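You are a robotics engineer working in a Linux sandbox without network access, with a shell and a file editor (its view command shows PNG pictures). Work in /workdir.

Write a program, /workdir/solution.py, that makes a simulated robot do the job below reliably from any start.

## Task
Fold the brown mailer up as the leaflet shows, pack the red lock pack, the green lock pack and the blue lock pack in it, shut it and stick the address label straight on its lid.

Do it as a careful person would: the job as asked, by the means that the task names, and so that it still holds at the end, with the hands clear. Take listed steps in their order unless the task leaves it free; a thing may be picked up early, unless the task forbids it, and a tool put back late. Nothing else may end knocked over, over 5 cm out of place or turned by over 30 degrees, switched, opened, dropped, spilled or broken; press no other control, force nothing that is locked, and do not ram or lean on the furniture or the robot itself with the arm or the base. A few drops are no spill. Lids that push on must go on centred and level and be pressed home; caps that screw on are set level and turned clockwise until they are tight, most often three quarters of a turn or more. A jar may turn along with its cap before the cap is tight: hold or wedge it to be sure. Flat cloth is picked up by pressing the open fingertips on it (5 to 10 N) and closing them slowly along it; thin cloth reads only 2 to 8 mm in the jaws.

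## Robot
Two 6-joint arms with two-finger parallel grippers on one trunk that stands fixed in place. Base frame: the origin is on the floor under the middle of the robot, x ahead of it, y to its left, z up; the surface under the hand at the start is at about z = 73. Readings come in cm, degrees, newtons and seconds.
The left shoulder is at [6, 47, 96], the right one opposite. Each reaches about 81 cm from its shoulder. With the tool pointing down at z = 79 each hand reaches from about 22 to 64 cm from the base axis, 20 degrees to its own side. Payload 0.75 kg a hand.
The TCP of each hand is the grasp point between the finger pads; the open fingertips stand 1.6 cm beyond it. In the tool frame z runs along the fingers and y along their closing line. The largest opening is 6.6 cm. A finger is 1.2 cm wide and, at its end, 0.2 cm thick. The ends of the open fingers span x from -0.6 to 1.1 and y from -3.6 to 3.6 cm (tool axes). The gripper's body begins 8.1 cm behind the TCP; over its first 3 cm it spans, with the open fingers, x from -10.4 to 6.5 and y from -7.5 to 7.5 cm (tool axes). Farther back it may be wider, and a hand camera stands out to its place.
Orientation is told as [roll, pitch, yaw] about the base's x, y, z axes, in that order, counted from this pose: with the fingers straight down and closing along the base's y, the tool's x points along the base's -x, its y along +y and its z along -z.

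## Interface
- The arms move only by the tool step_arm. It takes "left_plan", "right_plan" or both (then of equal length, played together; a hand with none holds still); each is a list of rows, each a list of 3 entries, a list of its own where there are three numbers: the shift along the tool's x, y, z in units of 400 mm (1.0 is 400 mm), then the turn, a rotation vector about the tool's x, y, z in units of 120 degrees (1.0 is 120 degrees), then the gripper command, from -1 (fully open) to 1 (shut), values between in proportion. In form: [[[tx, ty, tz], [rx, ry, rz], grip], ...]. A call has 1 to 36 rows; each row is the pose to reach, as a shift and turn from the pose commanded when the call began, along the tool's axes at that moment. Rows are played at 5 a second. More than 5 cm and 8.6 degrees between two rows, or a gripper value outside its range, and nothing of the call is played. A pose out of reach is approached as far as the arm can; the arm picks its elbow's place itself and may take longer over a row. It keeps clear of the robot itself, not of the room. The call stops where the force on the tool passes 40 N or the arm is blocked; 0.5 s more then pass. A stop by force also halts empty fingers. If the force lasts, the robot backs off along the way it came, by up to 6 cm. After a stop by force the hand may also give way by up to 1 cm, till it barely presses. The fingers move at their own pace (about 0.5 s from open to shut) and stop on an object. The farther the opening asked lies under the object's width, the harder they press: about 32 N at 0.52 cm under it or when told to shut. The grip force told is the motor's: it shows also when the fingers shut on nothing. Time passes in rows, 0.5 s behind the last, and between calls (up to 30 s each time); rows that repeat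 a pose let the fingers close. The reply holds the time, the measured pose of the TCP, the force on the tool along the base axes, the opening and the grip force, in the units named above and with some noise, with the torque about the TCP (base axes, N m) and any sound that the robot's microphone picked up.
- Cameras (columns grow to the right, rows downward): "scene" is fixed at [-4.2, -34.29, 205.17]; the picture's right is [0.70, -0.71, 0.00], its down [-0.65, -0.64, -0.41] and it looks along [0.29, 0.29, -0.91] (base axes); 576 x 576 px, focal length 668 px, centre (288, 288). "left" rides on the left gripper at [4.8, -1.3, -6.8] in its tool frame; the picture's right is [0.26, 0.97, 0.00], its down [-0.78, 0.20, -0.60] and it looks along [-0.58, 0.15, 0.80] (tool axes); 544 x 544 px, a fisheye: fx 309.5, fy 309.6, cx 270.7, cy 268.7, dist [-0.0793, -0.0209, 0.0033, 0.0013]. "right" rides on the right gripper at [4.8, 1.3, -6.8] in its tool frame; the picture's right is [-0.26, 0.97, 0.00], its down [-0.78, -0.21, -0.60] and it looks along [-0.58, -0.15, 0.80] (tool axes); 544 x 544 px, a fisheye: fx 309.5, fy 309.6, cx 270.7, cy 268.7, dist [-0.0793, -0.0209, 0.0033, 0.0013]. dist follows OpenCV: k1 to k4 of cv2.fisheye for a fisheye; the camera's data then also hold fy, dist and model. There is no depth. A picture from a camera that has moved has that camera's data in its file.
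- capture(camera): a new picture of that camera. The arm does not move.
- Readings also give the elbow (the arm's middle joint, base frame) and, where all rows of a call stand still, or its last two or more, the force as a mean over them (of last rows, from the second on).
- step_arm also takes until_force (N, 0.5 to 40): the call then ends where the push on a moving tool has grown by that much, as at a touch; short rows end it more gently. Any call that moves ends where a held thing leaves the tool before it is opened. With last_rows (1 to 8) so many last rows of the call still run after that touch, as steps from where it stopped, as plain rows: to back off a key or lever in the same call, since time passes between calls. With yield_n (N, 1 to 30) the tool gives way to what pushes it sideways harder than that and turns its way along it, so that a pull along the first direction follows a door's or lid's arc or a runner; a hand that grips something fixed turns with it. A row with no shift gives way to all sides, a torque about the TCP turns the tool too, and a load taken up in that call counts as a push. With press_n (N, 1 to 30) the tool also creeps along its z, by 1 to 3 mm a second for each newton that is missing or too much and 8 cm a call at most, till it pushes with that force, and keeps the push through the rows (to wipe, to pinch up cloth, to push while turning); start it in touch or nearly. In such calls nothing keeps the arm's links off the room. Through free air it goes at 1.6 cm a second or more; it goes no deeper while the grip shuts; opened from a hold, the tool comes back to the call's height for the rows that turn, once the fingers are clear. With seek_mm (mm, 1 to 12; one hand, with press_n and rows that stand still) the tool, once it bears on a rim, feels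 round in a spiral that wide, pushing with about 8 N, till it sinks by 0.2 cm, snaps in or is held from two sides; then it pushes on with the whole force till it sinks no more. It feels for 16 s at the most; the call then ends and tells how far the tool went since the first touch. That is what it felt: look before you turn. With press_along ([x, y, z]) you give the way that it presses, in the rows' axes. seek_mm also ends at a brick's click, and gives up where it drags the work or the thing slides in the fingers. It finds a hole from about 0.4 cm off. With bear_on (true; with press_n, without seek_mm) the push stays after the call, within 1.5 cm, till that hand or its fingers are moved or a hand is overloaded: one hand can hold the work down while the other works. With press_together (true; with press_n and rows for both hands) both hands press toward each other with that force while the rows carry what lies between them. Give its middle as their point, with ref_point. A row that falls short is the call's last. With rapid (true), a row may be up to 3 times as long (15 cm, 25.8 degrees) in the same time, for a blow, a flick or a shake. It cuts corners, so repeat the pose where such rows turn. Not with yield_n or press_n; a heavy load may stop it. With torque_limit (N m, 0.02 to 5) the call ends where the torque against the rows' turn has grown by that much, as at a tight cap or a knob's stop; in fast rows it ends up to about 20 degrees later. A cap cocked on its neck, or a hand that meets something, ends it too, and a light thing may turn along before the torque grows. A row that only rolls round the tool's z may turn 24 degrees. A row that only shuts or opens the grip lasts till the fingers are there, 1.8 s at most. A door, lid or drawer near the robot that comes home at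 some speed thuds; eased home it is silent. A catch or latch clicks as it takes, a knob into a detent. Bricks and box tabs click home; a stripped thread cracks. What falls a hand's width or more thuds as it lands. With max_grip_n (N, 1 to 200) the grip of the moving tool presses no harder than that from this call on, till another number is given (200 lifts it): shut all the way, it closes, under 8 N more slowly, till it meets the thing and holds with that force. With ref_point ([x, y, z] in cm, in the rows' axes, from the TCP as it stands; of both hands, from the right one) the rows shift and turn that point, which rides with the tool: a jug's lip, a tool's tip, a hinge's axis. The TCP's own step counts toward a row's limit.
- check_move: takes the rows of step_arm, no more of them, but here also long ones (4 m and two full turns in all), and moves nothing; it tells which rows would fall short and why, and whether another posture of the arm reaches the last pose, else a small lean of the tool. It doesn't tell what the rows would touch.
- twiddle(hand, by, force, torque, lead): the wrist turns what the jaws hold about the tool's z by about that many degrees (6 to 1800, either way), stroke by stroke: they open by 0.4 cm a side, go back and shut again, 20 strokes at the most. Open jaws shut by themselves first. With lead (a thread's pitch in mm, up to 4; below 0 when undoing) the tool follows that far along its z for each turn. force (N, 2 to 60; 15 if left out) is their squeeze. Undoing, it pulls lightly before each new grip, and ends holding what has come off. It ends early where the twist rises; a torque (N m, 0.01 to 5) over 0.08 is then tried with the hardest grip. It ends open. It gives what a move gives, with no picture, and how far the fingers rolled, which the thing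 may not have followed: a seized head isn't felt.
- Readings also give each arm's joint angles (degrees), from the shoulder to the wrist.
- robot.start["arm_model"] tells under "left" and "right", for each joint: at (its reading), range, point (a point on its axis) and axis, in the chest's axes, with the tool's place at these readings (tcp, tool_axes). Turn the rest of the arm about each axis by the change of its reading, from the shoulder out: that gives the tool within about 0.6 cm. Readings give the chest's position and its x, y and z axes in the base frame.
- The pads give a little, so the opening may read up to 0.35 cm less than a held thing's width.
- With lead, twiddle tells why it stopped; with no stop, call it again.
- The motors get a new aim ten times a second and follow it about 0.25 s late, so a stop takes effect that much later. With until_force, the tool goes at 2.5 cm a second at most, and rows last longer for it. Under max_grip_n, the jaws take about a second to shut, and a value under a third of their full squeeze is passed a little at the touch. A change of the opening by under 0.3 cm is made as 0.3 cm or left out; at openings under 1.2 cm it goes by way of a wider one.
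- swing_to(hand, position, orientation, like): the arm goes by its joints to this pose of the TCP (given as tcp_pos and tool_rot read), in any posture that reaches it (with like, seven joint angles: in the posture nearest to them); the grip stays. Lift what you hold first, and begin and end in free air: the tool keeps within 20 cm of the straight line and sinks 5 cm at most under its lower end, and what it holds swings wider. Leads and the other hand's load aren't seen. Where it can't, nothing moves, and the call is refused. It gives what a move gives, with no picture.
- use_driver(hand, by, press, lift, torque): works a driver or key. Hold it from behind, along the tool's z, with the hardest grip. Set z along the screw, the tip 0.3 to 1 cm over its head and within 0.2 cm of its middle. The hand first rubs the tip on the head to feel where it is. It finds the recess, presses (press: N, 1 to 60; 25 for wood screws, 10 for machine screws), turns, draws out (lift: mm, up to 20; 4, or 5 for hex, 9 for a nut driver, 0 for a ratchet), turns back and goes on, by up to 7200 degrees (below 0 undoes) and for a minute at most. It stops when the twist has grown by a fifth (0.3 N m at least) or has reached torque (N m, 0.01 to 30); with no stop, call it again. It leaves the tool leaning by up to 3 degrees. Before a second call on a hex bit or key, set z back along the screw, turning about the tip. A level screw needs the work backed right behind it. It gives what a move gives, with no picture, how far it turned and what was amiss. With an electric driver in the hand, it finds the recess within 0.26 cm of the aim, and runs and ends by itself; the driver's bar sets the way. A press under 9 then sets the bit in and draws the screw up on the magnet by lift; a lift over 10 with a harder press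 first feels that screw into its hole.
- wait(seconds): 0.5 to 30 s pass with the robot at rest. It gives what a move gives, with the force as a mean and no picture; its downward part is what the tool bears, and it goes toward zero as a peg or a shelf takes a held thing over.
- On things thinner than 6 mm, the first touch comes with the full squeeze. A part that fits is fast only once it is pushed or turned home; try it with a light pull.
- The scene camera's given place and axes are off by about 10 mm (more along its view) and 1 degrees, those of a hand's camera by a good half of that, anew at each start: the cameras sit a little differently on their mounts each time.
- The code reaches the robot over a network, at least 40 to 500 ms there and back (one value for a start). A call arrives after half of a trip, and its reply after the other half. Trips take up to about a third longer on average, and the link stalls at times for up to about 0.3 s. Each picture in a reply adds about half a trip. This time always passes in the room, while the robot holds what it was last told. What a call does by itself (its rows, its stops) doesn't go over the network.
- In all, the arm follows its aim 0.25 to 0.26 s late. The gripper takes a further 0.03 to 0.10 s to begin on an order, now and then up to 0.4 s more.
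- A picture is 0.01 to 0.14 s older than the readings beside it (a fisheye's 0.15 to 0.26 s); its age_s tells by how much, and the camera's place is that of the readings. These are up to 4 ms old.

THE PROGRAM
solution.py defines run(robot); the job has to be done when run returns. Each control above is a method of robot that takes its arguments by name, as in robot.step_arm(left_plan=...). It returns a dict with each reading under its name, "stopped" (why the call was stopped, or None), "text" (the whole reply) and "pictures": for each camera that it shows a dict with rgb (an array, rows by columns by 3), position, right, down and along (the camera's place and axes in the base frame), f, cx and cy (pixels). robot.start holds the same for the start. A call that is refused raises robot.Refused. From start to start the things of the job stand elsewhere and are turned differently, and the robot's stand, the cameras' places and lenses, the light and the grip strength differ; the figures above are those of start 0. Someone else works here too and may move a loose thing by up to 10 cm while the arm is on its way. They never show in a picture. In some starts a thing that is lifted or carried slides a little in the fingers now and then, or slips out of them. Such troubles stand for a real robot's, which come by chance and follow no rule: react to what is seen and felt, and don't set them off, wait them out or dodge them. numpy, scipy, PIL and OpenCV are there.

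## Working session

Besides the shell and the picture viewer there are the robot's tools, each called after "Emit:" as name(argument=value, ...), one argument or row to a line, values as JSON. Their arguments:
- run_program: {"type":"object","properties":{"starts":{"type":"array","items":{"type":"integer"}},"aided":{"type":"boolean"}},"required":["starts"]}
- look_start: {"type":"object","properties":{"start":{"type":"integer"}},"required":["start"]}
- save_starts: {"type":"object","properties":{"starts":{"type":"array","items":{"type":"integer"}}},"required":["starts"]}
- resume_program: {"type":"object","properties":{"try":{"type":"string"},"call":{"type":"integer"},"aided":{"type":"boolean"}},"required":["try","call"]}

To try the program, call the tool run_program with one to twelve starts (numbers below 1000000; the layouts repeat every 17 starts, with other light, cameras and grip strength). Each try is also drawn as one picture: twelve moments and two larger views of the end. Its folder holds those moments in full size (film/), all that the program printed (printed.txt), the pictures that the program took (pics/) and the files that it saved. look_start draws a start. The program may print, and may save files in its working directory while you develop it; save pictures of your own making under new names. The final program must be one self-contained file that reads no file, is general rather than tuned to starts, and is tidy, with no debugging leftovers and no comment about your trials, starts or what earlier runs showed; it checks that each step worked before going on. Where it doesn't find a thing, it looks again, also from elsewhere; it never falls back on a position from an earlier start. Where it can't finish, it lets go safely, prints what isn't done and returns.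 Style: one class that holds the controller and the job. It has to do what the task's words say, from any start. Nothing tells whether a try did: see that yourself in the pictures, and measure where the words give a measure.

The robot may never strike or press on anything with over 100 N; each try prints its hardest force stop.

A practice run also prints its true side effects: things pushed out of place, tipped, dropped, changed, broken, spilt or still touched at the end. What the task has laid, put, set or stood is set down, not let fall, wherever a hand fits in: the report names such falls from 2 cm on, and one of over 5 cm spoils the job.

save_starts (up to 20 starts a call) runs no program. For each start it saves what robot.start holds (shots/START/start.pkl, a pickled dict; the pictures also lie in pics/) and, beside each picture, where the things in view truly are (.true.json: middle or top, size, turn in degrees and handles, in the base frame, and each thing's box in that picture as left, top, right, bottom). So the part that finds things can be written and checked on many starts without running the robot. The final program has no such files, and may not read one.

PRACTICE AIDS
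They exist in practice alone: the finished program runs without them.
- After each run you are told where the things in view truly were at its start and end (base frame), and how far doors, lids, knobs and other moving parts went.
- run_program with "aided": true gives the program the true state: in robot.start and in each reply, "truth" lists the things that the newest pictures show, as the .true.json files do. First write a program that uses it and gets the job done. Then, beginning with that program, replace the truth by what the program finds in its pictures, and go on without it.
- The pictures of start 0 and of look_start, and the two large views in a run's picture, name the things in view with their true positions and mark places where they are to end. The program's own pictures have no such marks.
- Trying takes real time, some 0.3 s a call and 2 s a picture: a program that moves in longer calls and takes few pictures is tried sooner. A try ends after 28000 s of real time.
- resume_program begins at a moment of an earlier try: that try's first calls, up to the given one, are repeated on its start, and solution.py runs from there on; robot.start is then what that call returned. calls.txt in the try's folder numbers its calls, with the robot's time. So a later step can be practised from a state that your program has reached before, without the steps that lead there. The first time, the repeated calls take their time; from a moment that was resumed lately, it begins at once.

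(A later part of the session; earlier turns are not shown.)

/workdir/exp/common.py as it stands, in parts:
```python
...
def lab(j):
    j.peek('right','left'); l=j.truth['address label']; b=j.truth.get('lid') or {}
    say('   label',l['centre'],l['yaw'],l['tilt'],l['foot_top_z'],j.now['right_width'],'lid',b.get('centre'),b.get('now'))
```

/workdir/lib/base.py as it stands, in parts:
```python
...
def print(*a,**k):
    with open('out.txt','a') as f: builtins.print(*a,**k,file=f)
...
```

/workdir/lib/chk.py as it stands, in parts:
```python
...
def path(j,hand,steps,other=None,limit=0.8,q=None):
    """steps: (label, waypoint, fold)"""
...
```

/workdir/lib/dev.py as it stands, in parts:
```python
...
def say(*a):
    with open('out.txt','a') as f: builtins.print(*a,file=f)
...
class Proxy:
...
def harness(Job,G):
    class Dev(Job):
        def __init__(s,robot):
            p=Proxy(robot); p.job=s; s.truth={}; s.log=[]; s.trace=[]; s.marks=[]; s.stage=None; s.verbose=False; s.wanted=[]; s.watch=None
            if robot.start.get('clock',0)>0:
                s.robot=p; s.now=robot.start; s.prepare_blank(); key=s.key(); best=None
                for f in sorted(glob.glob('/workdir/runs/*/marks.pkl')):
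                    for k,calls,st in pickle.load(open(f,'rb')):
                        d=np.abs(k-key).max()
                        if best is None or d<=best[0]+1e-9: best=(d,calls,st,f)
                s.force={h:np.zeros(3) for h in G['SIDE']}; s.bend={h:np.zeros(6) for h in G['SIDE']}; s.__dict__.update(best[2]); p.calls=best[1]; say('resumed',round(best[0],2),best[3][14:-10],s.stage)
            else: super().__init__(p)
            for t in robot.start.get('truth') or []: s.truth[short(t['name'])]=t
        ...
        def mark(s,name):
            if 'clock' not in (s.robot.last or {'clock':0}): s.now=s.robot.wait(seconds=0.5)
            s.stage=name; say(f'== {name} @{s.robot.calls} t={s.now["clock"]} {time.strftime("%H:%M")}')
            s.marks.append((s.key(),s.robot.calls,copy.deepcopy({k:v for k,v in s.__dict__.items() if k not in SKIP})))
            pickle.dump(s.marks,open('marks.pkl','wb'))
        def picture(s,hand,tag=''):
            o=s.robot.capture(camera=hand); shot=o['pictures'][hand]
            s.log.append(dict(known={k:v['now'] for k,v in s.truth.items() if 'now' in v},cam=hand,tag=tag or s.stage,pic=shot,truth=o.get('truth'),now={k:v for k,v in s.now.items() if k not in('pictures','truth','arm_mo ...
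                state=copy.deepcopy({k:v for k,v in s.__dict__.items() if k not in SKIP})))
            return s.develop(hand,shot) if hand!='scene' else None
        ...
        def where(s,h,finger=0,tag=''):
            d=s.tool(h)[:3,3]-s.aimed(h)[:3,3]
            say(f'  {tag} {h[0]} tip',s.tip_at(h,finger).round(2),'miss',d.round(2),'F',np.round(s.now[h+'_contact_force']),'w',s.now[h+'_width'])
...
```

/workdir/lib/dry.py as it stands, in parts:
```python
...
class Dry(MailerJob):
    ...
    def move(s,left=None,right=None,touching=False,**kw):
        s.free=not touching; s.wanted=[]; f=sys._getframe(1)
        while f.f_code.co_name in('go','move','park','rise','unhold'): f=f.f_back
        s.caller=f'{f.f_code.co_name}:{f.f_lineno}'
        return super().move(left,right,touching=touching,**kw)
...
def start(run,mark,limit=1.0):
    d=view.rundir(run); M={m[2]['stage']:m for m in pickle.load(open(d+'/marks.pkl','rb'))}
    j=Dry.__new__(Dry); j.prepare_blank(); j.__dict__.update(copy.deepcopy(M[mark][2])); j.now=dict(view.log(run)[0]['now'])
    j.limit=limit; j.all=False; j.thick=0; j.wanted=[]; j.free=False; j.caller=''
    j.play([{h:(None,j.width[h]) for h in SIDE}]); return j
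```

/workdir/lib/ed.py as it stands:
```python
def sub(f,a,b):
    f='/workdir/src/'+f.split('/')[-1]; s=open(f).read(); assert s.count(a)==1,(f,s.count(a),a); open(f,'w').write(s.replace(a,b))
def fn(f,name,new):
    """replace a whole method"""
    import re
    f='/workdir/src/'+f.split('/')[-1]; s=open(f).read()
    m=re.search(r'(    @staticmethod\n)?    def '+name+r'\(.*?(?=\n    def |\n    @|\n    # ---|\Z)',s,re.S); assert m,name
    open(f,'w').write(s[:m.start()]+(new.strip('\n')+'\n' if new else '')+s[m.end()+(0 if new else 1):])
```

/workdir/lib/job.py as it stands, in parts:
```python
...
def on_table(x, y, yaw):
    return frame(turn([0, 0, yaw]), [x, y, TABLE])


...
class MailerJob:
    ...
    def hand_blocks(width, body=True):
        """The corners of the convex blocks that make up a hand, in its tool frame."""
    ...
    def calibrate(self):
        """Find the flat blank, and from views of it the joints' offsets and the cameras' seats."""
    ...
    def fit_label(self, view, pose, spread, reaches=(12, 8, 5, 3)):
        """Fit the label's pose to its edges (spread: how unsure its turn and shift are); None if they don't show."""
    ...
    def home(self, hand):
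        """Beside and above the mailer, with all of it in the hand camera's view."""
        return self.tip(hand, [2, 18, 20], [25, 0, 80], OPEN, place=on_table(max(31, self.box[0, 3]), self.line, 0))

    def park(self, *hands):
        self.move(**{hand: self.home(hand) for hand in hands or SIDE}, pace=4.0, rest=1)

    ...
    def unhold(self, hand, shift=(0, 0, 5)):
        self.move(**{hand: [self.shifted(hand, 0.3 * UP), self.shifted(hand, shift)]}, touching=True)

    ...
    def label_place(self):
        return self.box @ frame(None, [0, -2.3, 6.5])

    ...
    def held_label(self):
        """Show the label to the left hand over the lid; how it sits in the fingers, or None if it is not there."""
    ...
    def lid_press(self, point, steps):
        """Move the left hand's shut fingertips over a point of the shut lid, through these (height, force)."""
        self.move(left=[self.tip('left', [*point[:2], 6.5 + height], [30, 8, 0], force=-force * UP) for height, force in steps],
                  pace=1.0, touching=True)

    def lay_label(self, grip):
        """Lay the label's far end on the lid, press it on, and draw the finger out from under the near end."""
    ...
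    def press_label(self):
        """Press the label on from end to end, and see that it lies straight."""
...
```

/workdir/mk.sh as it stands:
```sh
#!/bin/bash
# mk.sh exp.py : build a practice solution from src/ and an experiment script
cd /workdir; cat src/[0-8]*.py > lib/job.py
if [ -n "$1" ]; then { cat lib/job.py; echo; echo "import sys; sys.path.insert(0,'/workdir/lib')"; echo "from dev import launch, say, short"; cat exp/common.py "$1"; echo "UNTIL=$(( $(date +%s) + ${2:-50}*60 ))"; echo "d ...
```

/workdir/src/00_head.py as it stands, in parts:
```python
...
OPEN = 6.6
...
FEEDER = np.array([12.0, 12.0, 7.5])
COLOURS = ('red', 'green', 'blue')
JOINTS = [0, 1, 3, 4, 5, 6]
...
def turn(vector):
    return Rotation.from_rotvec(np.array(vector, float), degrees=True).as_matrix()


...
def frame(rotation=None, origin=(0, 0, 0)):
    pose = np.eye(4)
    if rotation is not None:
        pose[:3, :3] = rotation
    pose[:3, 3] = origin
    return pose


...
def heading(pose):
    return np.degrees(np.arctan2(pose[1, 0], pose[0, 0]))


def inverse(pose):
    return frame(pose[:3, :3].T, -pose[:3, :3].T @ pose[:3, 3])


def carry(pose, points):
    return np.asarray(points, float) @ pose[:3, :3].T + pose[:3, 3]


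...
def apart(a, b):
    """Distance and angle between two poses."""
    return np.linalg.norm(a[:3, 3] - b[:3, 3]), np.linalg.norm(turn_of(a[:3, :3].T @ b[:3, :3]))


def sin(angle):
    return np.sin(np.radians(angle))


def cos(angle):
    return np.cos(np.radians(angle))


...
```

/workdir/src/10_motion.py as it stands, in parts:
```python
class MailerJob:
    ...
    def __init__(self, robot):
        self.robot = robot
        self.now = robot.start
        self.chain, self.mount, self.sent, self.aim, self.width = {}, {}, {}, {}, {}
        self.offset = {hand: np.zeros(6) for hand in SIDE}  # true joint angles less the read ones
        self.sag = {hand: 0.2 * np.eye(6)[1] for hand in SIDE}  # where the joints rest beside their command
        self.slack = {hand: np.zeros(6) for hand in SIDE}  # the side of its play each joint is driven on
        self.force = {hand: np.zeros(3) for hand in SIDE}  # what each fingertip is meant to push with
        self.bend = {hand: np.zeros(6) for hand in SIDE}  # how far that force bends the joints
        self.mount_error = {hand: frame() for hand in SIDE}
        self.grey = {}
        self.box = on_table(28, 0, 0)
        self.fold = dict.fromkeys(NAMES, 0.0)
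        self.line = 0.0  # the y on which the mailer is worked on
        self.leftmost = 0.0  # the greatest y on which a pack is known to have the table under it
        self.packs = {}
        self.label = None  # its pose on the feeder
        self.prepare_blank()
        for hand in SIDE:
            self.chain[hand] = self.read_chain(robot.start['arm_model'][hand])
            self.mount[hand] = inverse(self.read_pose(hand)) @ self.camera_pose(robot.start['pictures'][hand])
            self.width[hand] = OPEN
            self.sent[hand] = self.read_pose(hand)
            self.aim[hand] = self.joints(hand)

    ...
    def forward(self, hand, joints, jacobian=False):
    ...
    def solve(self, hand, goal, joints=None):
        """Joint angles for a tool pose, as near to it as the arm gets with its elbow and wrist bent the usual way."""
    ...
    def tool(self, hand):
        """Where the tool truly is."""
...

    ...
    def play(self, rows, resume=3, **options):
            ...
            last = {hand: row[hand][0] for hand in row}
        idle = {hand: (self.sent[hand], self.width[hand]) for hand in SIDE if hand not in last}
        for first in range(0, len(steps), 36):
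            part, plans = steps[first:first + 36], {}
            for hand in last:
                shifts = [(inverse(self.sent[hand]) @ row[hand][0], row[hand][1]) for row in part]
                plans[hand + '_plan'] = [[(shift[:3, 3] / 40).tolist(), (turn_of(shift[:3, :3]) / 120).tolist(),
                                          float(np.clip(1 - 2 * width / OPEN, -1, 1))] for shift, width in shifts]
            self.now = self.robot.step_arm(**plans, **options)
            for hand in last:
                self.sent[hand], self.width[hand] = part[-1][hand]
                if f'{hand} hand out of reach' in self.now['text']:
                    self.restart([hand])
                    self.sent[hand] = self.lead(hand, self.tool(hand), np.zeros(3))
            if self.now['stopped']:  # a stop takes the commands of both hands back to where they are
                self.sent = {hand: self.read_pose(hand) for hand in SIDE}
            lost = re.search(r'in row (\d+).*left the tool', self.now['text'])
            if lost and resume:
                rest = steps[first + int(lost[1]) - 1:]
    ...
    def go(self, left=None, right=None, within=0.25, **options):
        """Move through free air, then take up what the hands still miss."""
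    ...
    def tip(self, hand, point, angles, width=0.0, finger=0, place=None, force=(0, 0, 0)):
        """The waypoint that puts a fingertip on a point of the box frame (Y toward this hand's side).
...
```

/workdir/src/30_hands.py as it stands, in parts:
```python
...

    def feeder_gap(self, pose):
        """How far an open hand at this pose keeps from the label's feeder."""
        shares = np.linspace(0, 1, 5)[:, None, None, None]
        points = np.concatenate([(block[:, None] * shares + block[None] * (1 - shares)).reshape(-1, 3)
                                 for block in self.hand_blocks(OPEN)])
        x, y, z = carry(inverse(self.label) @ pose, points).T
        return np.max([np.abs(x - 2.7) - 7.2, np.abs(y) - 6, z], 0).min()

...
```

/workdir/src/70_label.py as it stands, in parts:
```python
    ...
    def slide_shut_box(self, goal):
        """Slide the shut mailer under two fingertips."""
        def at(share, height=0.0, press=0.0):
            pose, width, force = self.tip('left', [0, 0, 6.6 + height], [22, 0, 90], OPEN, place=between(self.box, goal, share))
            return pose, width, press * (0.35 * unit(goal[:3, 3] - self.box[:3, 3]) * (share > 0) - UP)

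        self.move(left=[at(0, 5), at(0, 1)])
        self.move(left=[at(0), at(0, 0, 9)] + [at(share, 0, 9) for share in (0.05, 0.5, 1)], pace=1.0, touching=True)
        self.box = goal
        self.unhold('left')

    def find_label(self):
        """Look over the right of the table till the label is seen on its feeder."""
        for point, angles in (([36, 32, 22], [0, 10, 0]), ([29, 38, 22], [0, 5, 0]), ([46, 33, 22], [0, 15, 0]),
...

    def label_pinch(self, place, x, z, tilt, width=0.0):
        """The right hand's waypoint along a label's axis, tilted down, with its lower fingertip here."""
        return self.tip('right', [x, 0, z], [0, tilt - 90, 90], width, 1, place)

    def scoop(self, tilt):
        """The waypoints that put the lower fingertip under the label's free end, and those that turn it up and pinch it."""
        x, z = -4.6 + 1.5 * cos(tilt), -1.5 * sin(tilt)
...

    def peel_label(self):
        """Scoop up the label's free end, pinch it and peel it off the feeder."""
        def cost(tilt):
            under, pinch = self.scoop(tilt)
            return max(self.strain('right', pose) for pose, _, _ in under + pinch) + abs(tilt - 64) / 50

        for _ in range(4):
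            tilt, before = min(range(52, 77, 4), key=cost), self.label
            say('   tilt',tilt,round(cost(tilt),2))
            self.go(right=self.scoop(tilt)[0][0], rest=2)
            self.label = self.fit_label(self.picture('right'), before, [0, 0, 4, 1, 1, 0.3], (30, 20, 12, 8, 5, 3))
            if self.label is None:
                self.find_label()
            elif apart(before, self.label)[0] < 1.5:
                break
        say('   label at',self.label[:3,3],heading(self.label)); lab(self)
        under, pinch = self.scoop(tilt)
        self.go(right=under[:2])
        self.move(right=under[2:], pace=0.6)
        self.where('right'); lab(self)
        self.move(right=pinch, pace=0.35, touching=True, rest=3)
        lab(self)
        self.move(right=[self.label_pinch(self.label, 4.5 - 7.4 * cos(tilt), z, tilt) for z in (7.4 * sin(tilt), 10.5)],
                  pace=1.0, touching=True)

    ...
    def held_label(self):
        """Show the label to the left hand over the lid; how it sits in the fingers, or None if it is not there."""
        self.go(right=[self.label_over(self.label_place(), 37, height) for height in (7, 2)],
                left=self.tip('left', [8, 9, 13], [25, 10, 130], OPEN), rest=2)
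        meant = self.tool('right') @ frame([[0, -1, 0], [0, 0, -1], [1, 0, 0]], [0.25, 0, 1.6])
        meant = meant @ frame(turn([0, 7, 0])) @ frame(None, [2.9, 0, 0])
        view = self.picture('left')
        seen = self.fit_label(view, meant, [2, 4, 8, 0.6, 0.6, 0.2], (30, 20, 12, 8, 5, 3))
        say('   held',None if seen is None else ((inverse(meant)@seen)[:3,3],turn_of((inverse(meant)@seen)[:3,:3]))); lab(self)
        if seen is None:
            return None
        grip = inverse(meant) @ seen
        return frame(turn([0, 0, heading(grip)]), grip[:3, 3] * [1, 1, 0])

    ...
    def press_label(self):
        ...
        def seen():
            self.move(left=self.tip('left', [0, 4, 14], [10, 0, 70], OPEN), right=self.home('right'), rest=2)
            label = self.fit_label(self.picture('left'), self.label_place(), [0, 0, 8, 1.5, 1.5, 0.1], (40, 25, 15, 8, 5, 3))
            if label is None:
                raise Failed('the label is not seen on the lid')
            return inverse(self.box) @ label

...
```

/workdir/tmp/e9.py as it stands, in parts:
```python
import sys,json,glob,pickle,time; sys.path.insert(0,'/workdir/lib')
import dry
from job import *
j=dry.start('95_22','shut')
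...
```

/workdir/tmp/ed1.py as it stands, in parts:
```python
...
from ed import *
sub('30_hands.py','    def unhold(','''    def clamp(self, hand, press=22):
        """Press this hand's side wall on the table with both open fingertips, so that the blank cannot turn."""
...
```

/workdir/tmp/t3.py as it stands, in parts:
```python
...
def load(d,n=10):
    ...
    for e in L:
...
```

```bash
cd /workdir; cat exp/common.py; cat lib/chk.py; cat > tmp/ed2.py <<'EOF'
import sys; sys.path.insert(0,'/workdir/lib')
from ed import *
sub('10_motion.py',"        self.label = None  # its pose on the feeder\n","        self.label = None  # its pose on the feeder\n        self.swing = frame()  # how the right hand is turned aside about the fingertip that holds the label\n        self.clicks = 0\n")
sub('10_motion.py',"            self.now = self.robot.step_arm(**plans, **options)\n","            self.now = self.robot.step_arm(**plans, **options)\n            self.clicks += self.now['text'].count('click')\n")
sub('00_head.py',"COLOURS =","PLATFORM = np.array([18.0, 83.7])  # the x and z of the upper front edge of the robot's own platform\nCOLOURS =")
fn('30_hands.py','strain','''
    def hand_points(self, pose, width=OPEN):
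        """Points all over a hand at this pose."""
        shares = np.linspace(0, 1, 5)[:, None, None, None]
        return carry(pose, np.concatenate([(block[:, None] * shares + block[None] * (1 - shares)).reshape(-1, 3)
                                           for block in self.hand_blocks(width)]))

    def strain(self, hand, pose, width=OPEN, margin=2.6):
        """How far a pose lies out of the arm's easy reach or too near the platform, in cm."""
        joints = self.solve(hand, pose)
        distance, angle = apart(self.forward(hand, joints), pose)
        beyond = self.hand_points(pose, width)[:, ::2] - PLATFORM
        gap = (np.linalg.norm(np.maximum(beyond, 0), axis=1) + np.minimum(beyond.max(1), 0)).min()
        cramped = np.maximum([22 - joints[2], 22 - joints[4], abs(joints[5]) - 160], 0).sum() / 10
        return distance + angle / 5 + cramped + max(0, margin - gap)
''')
fn('30_hands.py','feeder_gap','''
    def feeder_gap(self, pose):
        """How far an open hand at this pose keeps from the label's feeder."""
        x, y, z = self.hand_points(inverse(self.label) @ pose).T
        return np.max([np.abs(x - 2.7) - 7.2, np.abs(y) - 6, z], 0).min()
''')
fn('70_label.py','label_pinch','''
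    def label_pinch(self, place, x, z, tilt, width=0.0):
        """The right hand's waypoint along a label's axis, tilted down, with its lower fingertip here."""
        pose, width, force = self.tip('right', [x, 0, z], [0, tilt - 90, 90], width, 1, place)
        return pose @ self.swing, width, force
''')
fn('70_label.py','scoop','''
    def scoop(self, tilt, swing):
        """The waypoints that put the lower fingertip under the label's free end, and those that turn it up and pinch it."""
        end, aside = np.array([0.25, 0, 1.6]), turn([0, swing, 0])
        self.swing = frame(aside, end - aside @ end)
        x, z = -4.5 + 1.5 * cos(tilt), -1.5 * sin(tilt)
        wide = min(OPEN, (1.5 * sin(tilt) + 0.8) / cos(tilt))
        under = [(x - 4.5 * cos(tilt) - 0.6, z + 4.5 * sin(tilt), wide), (x - 1.5 * cos(tilt) - 0.6, -0.2, wide),
                 (x - 0.6, z - 0.1, wide), (x, z, wide)]
        pinch = [(x + 0.25, -0.3, 0.75 * wide), (x + 0.6, 0.9, 1.5), (x + 1.2, 2.1, 0.0)]
        return [[self.label_pinch(self.label, x, z, tilt, width) for x, z, width in way] for way in (under, pinch)]

    def choose_scoop(self):
        """The flattest tilt of the hand, and its least swing aside, with which the arm gets at the label."""
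        def cost(choice):
            under, pinch = self.scoop(*choice)
            strain = max(self.strain('right', pose, width, 1.0) for pose, width, _ in (under[0], under[2], pinch[2]))
            return strain + (choice[0] - 56) / 25 + abs(choice[1]) / 150

        return min(((tilt, swing) for tilt in range(56, 77, 4) for swing in (0, 12, 24, -12)), key=cost)
''')
fn('70_label.py','peel_label','''
    def peel_label(self):
        """Scoop up the label's free end, pinch it and peel it off the feeder."""
        for _ in range(4):
            (tilt, swing), before = self.choose_scoop(), self.label
            say('   tilt',tilt,swing)
            self.go(right=self.scoop(tilt, swing)[0][0], rest=2)
            self.label = self.fit_label(self.picture('right'), before, [0, 0, 4, 1, 1, 0.3], (30, 20, 12, 8, 5, 3))
            if self.label is None:
                self.find_label()
            elif apart(before, self.label)[0] < 1.5:
                break
        say('   label at',self.label[:3,3],heading(self.label)); lab(self)
        under, pinch = self.scoop(tilt, swing)
        self.go(right=under[:2])
        self.move(right=under[2:], pace=0.6)
        self.where('right'); lab(self)
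        self.move(right=pinch, pace=0.35, touching=True, rest=3)
        lab(self)
        self.move(right=[self.label_pinch(self.label, 4.5 - 7.4 * cos(tilt), z, tilt) for z in (7.4 * sin(tilt), 10.5)],
                  pace=1.0, touching=True)
''')
sub('70_label.py',"meant = self.tool('right') @ frame([[0","meant = self.tool('right') @ inverse(self.swing) @ frame([[0")
EOF
python3 tmp/ed2.py && sed -i "s/s.force={h:np.zeros(3) for h in G\['SIDE'\]}; s.bend/s.swing=np.eye(4); s.clicks=0; s.force={h:np.zeros(3) for h in G['SIDE']}; s.bend/" lib/dev.py && sed -i "s/j=Dry.__new__(Dry); j.prepare_blank();/j=Dry.__new__(Dry); j.prepare_blank(); j.swing=np.eye(4); j.clicks=0;/" lib/dry.py && ./mk.sh && python3 tmp/e9.py
```

```text
def true_line(j):
    l=j.truth['address label']; lab=on_table(*l['centre'][:2],l['yaw']+90)
    return max(-9,carry(lab,corners([12,12,7])+[3.9,0,0])[:,1].max()+24)
def lab(j):
    j.peek('right','left'); l=j.truth['address label']; b=j.truth.get('lid') or {}
    say('   label',l['centre'],l['yaw'],l['tilt'],l['foot_top_z'],j.now['right_width'],'lid',b.get('centre'),b.get('now'))
"""Offline reach and clearance checks."""
import sys; sys.path.insert(0,'/workdir/lib')
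import numpy as np, importlib, job, dev, view
from job import *
np.set_printoptions(precision=1,suppress=True,linewidth=200)
def make(x=28,y=-4.5,yaw=0,run=26):
    j=dev.offline(MailerJob,view.log(run)[0]); j.box=on_table(x,y,yaw); j.fold=dict.fromkeys(NAMES,0.0); j.line=y; return j
def panel_points(j):
    g=np.argwhere(j.panel_map[::6,::6]>=0); idx=j.panel_map[::6,::6][g[:,0],g[:,1]].astype(int)
    return idx,np.c_[g*6/20-32,np.full(len(g),0.15)]
def hulls(w): return [ConvexHull(b).equations for b in MailerJob.hand_blocks(w)]
BN=['f+','s+','f-','s-','rail','fish','d405','wrist']
def clear(j,pose,w,fold,box=None,limit=1.0):
    idx,P=panel_points(j); W=j.placed(j.panel_poses(j.box if box is None else box,fold),idx,P); T=carry(inverse(pose),W); out={}
    for n,H in zip(BN,hulls(w)):
        d=(T@H[:,:3].T+H[:,3]).max(1)-0.15
        for k in np.unique(idx[d<limit]):
            out[f"{n}:{NAMES[k].replace('right ','R').replace('left ','L')}"]=round(float(d[idx==k].min()),1)
    return out
def hand_gap(a,wa,b,wb):
    pts=[]
    for B in MailerJob.hand_blocks(wa):
        s=np.linspace(0,1,6)[:,None,None,None]; pts.append((B[:,None]*s+B[None]*(1-s)).reshape(-1,3))
    T=carry(inverse(b)@a,np.concatenate(pts))
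    return min((T@H[:,:3].T+H[:,3]).max(1).min() for H in hulls(wb))
def path(j,hand,steps,other=None,limit=0.8,q=None):
    """steps: (label, waypoint, fold)"""
    last=j.home(hand)[0]
    if q is None: q=j.solve(hand,last,np.array([45,15,85,0,80,45.0]))
    for label,(pose,w,*_),fold in steps:
        q=j.solve(hand,pose)
        last=pose; d,a=apart(j.forward(hand,q),pose)
        B=np.concatenate(j.hand_blocks(w)); P=carry(pose,B)
        plat=np.maximum(P[:,0]-18,P[:,2]-83.7).min()
        print(f"{label:>8} reach {d+a/5:.1f} q {q.round().astype(int)} table {P[B[:,2]<0,2].min()-73:.1f} plat {plat:.1f} xmax {P[:,0].max():.0f}",
              f"hands {hand_gap(pose,w,other[0],other[1]):.1f}" if other else '',clear(j,pose,w,{**j.fold,**fold},limit=limit))
    return q
_C={}
def cloud(j,folds,skip=()):
    idx,P=panel_points(j); keep=~np.isin(idx,[NAMES.index(n) for n in skip])
    W=np.concatenate([j.placed(j.panel_poses(j.box,{**j.fold,**f}),idx[keep],P[keep]) for f in folds])
    return W[W[:,2]>73.6]
def gap(W,pose,w):
    w=round(w,1)
    if w not in _C: _C[w]=hulls(w)
    T=carry(inverse(pose),W); T=T[(np.abs(T[:,1])<11)&(T[:,2]<4)&(T[:,0]<9)]
    return min((T@H[:,:3].T+H[:,3]).max(1).min() for H in _C[w])-0.15 if len(T) else 9
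def low(pose,w):
    B=np.concatenate(MailerJob.hand_blocks(w)); return carry(pose,B[B[:,2]<0])[:,2].min()-73
0 [45.3, -35.6] 16.0 (56, 24) 0.0 [ 34   7 133 -85  33   2] [ 36  18 139 -75  35  13] 0.2
1 [26.6, -35.8] -3.0 (76, 0) 0.47 [ 39 -18 153 -26  23 -31] [ 43  -5 156 -17  36 -24] 0.2
2 [46.4, -33.5] -22.0 (56, 0) 0.0 [ 35  11 124 -63  32  14] [ 39  19 127 -54  37  21] 0.1
3 [27.4, -43.7] 16.0 (76, -12) 0.0 [ -11  -22  157   27   27 -152] [  -8   -7  160   40   41 -138] 0.2
4 [49.5, -35.0] -21.0 (56, 0) 0.0 [ 30  13 120 -62  29   7] [ 34  21 124 -54  34  15] 0.1
5 [33.9, -33.8] 9.0 (56, 12) 0.07 [ 49  -8 151 -83  31  15] [ 56   5 154 -64  37  32] 0.2
6 [33.4, -31.8] 0.0 (56, 0) 0.0 [ 49  -9 151 -89  25  23] [ 57   4 154 -65  31  44] 0.2
7 [43.7, -37.4] 19.0 (56, 24) 0.0 [ 32   3 140 -95  31   5] [ 33  15 145 -82  32  19] 0.2
8 [43.5, -35.4] 22.0 (56, 24) 0.0 [ 34   3 139 -95  31   4] [ 36  15 144 -82  32  18] 0.2
9 [33.4, -36.6] -7.0 (56, 0) 0.05 [ 43 -13 155 -92  25  23] [ 51   1 158 -64  32  47] 0.2
10 [40.3, -37.2] -31.0 (56, 0) 0.0 [ 38   5 135 -64  36  27] [ 44  13 136 -53  42  35] 0.1
11 [35.4, -33.2] 5.0 (56, 12) 0.0 [ 49  -4 146 -77  33  15] [ 55   8 149 -62  39  28] 0.2
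12 [33.6, -37.1] -1.0 (56, 12) 0.0 [ 47  -8 152 -77  34  18] [ 54   5 154 -60  41  33] 0.2
13 [49.8, -33.9] -34.0 (56, 0) 0.0 [ 33  19 112 -53  41  14] [ 38  26 114 -47  46  19] 0.1
14 [30.1, -41.3] 4.0 (64, 12) 0.11 [ 37 -21 160 -71  26 -12] [ 42  -5 161 -46  36  12] 0.2
15 [40.1, -35.3] -9.0 (56, 0) 0.0 [ 35  -2 143 -86  23  17] [ 41   9 146 -65  28  35] 0.2
16 [44.9, -34.2] -23.0 (56, 0) 0.0 [ 35   9 127 -64  32  17] [ 40  18 130 -55  38  24] 0.1
```

```bash
cd /workdir; grep -l peel_label exp/*; for f in $(grep -l peel_label exp/* | tail -2); do echo "--- $f"; cat $f; done; python3 - <<'EOF'
import sys,json,glob; sys.path.insert(0,'/workdir/lib')
import dry
from job import *
for s in (0,3,14,1):
    j=dry.start('95_22','shut'); j.box=on_table(39.5,j.line,0); j.fold.update(lid=91,tuck=89)
    t=[t for f in glob.glob(f'/workdir/shots/{s}/pics/*.true.json') for t in (lambda d:d if isinstance(d,list) else d.get('things',d))(json.load(open(f))) if t['name']=='address label'][0]
    j.label=frame(turn([0,0,t['yaw']+90]),t['centre'])
    j.fit_label=lambda v,p,*a: p
    print('layout',s,j.choose_scoop(), j.line); j.all=True
    j.peel_label(); g=j.held_label(); j.lay_label(g)
EOF
```

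```text
exp/e45.py
exp/e46.py
--- exp/e45.py
def script(j):
    j.fold['lid']=91
    j.slide_shut_box(on_table(39,j.line,0)); j.park(); j.look(); j.mark('slid')
    l=j.truth['address label']; P=on_table(*l['centre'][:2],l['yaw']+90)
    j.move(right=j.label_pinch(P,-7,16,65,4))
    j.peel_label(P,65); j.mark('peeled')
    j.lay_label(); j.park(); lab(j); j.mark('labelled')
--- exp/e46.py
def script(j):
    j.calibrate(); j.find_label(); say(j.label[:3,3],heading(j.label)); lab(j); j.line=0; j.park(); j.mark('found')
    j.box=on_table(39,0,0); j.peel_label(); lab(j); j.held_label()
layout 0 (56, 24) 1.0
   lid_press:1647 touch {'l f+:lid': -0.1, 'l f-:lid': -0.1}
   lid_press:1647 touch {'l hands': 0.4, 'l f+:lid': -0.1, 'l f-:lid': -0.1}
   lay_label:1659 touch {'r hands': -0.1}
   lay_label:1661 touch {'l hands': 0.8}
layout 3 (76, -12) 1.0
   lid_press:1647 touch {'l f+:lid': -0.1, 'l f-:lid': -0.1}
   lid_press:1647 touch {'l f+:lid': -0.1, 'l f-:lid': -0.1}
   lay_label:1659 touch {'r platform': 0.8}
layout 14 (64, 12) 1.0
   peel_label:1617 free {'r platform': 0.4}
   peel_label:1619 touch {'r platform': 0.7}
   lid_press:1647 touch {'l f+:lid': -0.1, 'l f-:lid': -0.1}
   lid_press:1647 touch {'l hands': 0.9, 'l f+:lid': -0.1, 'l f-:lid': -0.1}
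   lay_label:1659 touch {'r hands': 0.8}
layout 1 (76, 0) 1.0
   peel_label:1617 free {'r platform': 0.8}
   lid_press:1647 touch {'l f+:lid': -0.1, 'l f-:lid': -0.1}
   lid_press:1647 touch {'l f+:lid': -0.1, 'l f-:lid': -0.1}
```

```bash
cd /workdir; sed -i 's/\[30, 8, 0\]/[28, 16, 0]/g' src/70_label.py; ./mk.sh; cat > tmp/e11.py <<'EOF'
import sys,json,glob; sys.path.insert(0,'/workdir/lib')
import dry
from job import *
for s in (0,3,14,1,2):
    j=dry.start('95_22','shut'); j.box=on_table(39.5,j.line,0); j.fold.update(lid=91,tuck=89)
    t=[t for f in glob.glob(f'/workdir/shots/{s}/pics/*.true.json') for t in (lambda d:d if isinstance(d,list) else d.get('things',d))(json.load(open(f))) if t['name']=='address label'][0]
    j.label=frame(turn([0,0,t['yaw']+90]),t['centre'])
    j.fit_label=lambda v,p,*a: p
    print('layout',s,j.choose_scoop(), j.line); j.all=True
    j.peel_label(); g=j.held_label(); j.lay_label(g); j.label_place(); 
    j.fit_label=lambda v,p,*a: p
    j.press_label()
EOF
python3 tmp/e11.py | grep -v "touch {'l f+:lid': -0.1, 'l f-:lid': -0.1}"
cat > exp/e48.py <<'EOF'
def script(j):
    j.calibrate(); j.find_label(); say(j.label[:3,3],heading(j.label)); lab(j); j.line=0; j.park(); j.mark('found')
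    j.box=on_table(39.5,0,0)
    for k in range(2):
        j.peel_label(); lab(j); g=j.held_label()
        if g is not None: break
        j.find_label()
    j.mark('held')
EOF
./mk.sh exp/e48.py 20
```

```text
layout 0 (56, 24) 1.0
   lid_press:1647 touch {'l f+:lid': -0.2, 'l f-:lid': -0.1}
   lid_press:1647 touch {'l f+:lid': -0.2, 'l f-:lid': -0.1}
   lay_label:1659 touch {'r hands': 1.0}
   lay_label:1661 touch {'l f+:lid': -0.1}
   seen:1667 free {'l hands': -3.2, 'r hands': -3.4}
   lid_press:1647 touch {'l f+:lid': -0.2, 'l f-:lid': -0.1}
   lid_press:1647 touch {'l f+:lid': -0.2, 'l f-:lid': -0.1}
layout 3 (76, -12) 1.0
   lid_press:1647 touch {'l f+:lid': -0.2, 'l f-:lid': -0.1}
   lid_press:1647 touch {'l f+:lid': -0.2, 'l f-:lid': -0.1}
   lay_label:1659 touch {'r platform': 0.8}
   lay_label:1661 touch {'l f+:lid': -0.1}
   seen:1667 free {'r hands': -2.9, 'l hands': -3.3}
   lid_press:1647 touch {'l f+:lid': -0.2, 'l f-:lid': -0.1}
   lid_press:1647 touch {'l f+:lid': -0.2, 'l f-:lid': -0.1}
layout 14 (64, 12) 1.0
   peel_label:1617 free {'r platform': 0.4}
   peel_label:1619 touch {'r platform': 0.7}
   lid_press:1647 touch {'l f+:lid': -0.2, 'l f-:lid': -0.1}
   lid_press:1647 touch {'l f+:lid': -0.2, 'l f-:lid': -0.1}
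   lay_label:1661 touch {'l f+:lid': -0.1}
   seen:1667 free {'r hands': -3.1, 'l hands': -3.4}
   lid_press:1647 touch {'l f+:lid': -0.2, 'l f-:lid': -0.1}
   lid_press:1647 touch {'l f+:lid': -0.2, 'l f-:lid': -0.1}
layout 1 (76, 0) 1.0
   peel_label:1617 free {'r platform': 0.8}
   lid_press:1647 touch {'l f+:lid': -0.2, 'l f-:lid': -0.1}
   lid_press:1647 touch {'l f+:lid': -0.2, 'l f-:lid': -0.1}
   lay_label:1661 touch {'l f+:lid': -0.1}
   seen:1667 free {'l hands': -3.2, 'r hands': -2.8}
   lid_press:1647 touch {'l f+:lid': -0.2, 'l f-:lid': -0.1}
   lid_press:1647 touch {'l f+:lid': -0.2, 'l f-:lid': -0.1}
layout 2 (56, 0) 1.0
   lid_press:1647 touch {'l f+:lid': -0.2, 'l f-:lid': -0.1}
   lid_press:1647 touch {'l f+:lid': -0.2, 'l f-:lid': -0.1}
   lay_label:1661 touch {'l f+:lid': -0.1}
   seen:1667 free {'l hands': -3.2, 'r hands': -2.8}
   lid_press:1647 touch {'l f+:lid': -0.2, 'l f-:lid': -0.1}
   lid_press:1647 touch {'l f+:lid': -0.2, 'l f-:lid': -0.1}
```

```bash
cd /workdir; python3 - <<'EOF'
import sys; sys.path.insert(0,'/workdir/lib')
from ed import *
sub('70_label.py',"self.move(left=self.tip('left', [0, 4, 14], [10, 0, 70], OPEN), right=self.home('right'), rest=2)","self.move(left=self.tip('left', [0, 4, 14], [10, 0, 70], OPEN), rest=2)")
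sub('70_label.py',"        self.unhold('left')\n        lab(self)\n","        self.unhold('left')\n        self.park()\n        lab(self)\n")
EOF
./mk.sh; python3 tmp/e11.py | grep -v "touch {'l f+:lid': -0.[12], 'l f-:lid': -0.1}"; ./mk.sh exp/e48.py 20
```

```text
layout 0 (56, 24) 1.0
   lay_label:1659 touch {'r hands': 1.0}
   lay_label:1661 touch {'l f+:lid': -0.1}
   lay_label:1662 free {'r hands': -0.6, 'l hands': -0.6}
layout 3 (76, -12) 1.0
   lay_label:1659 touch {'r platform': 0.8}
   lay_label:1661 touch {'l f+:lid': -0.1}
layout 14 (64, 12) 1.0
   peel_label:1617 free {'r platform': 0.4}
   peel_label:1619 touch {'r platform': 0.7}
   lay_label:1661 touch {'l f+:lid': -0.1}
   lay_label:1662 free {'r hands': -0.2, 'l hands': -0.2}
layout 1 (76, 0) 1.0
   peel_label:1617 free {'r platform': 0.8}
   lay_label:1661 touch {'l f+:lid': -0.1}
   lay_label:1662 free {'r hands': 0.2, 'l hands': 0.7}
layout 2 (56, 0) 1.0
   lay_label:1661 touch {'l f+:lid': -0.1}
   lay_label:1662 free {'r hands': 0.2, 'l hands': 0.7}
```

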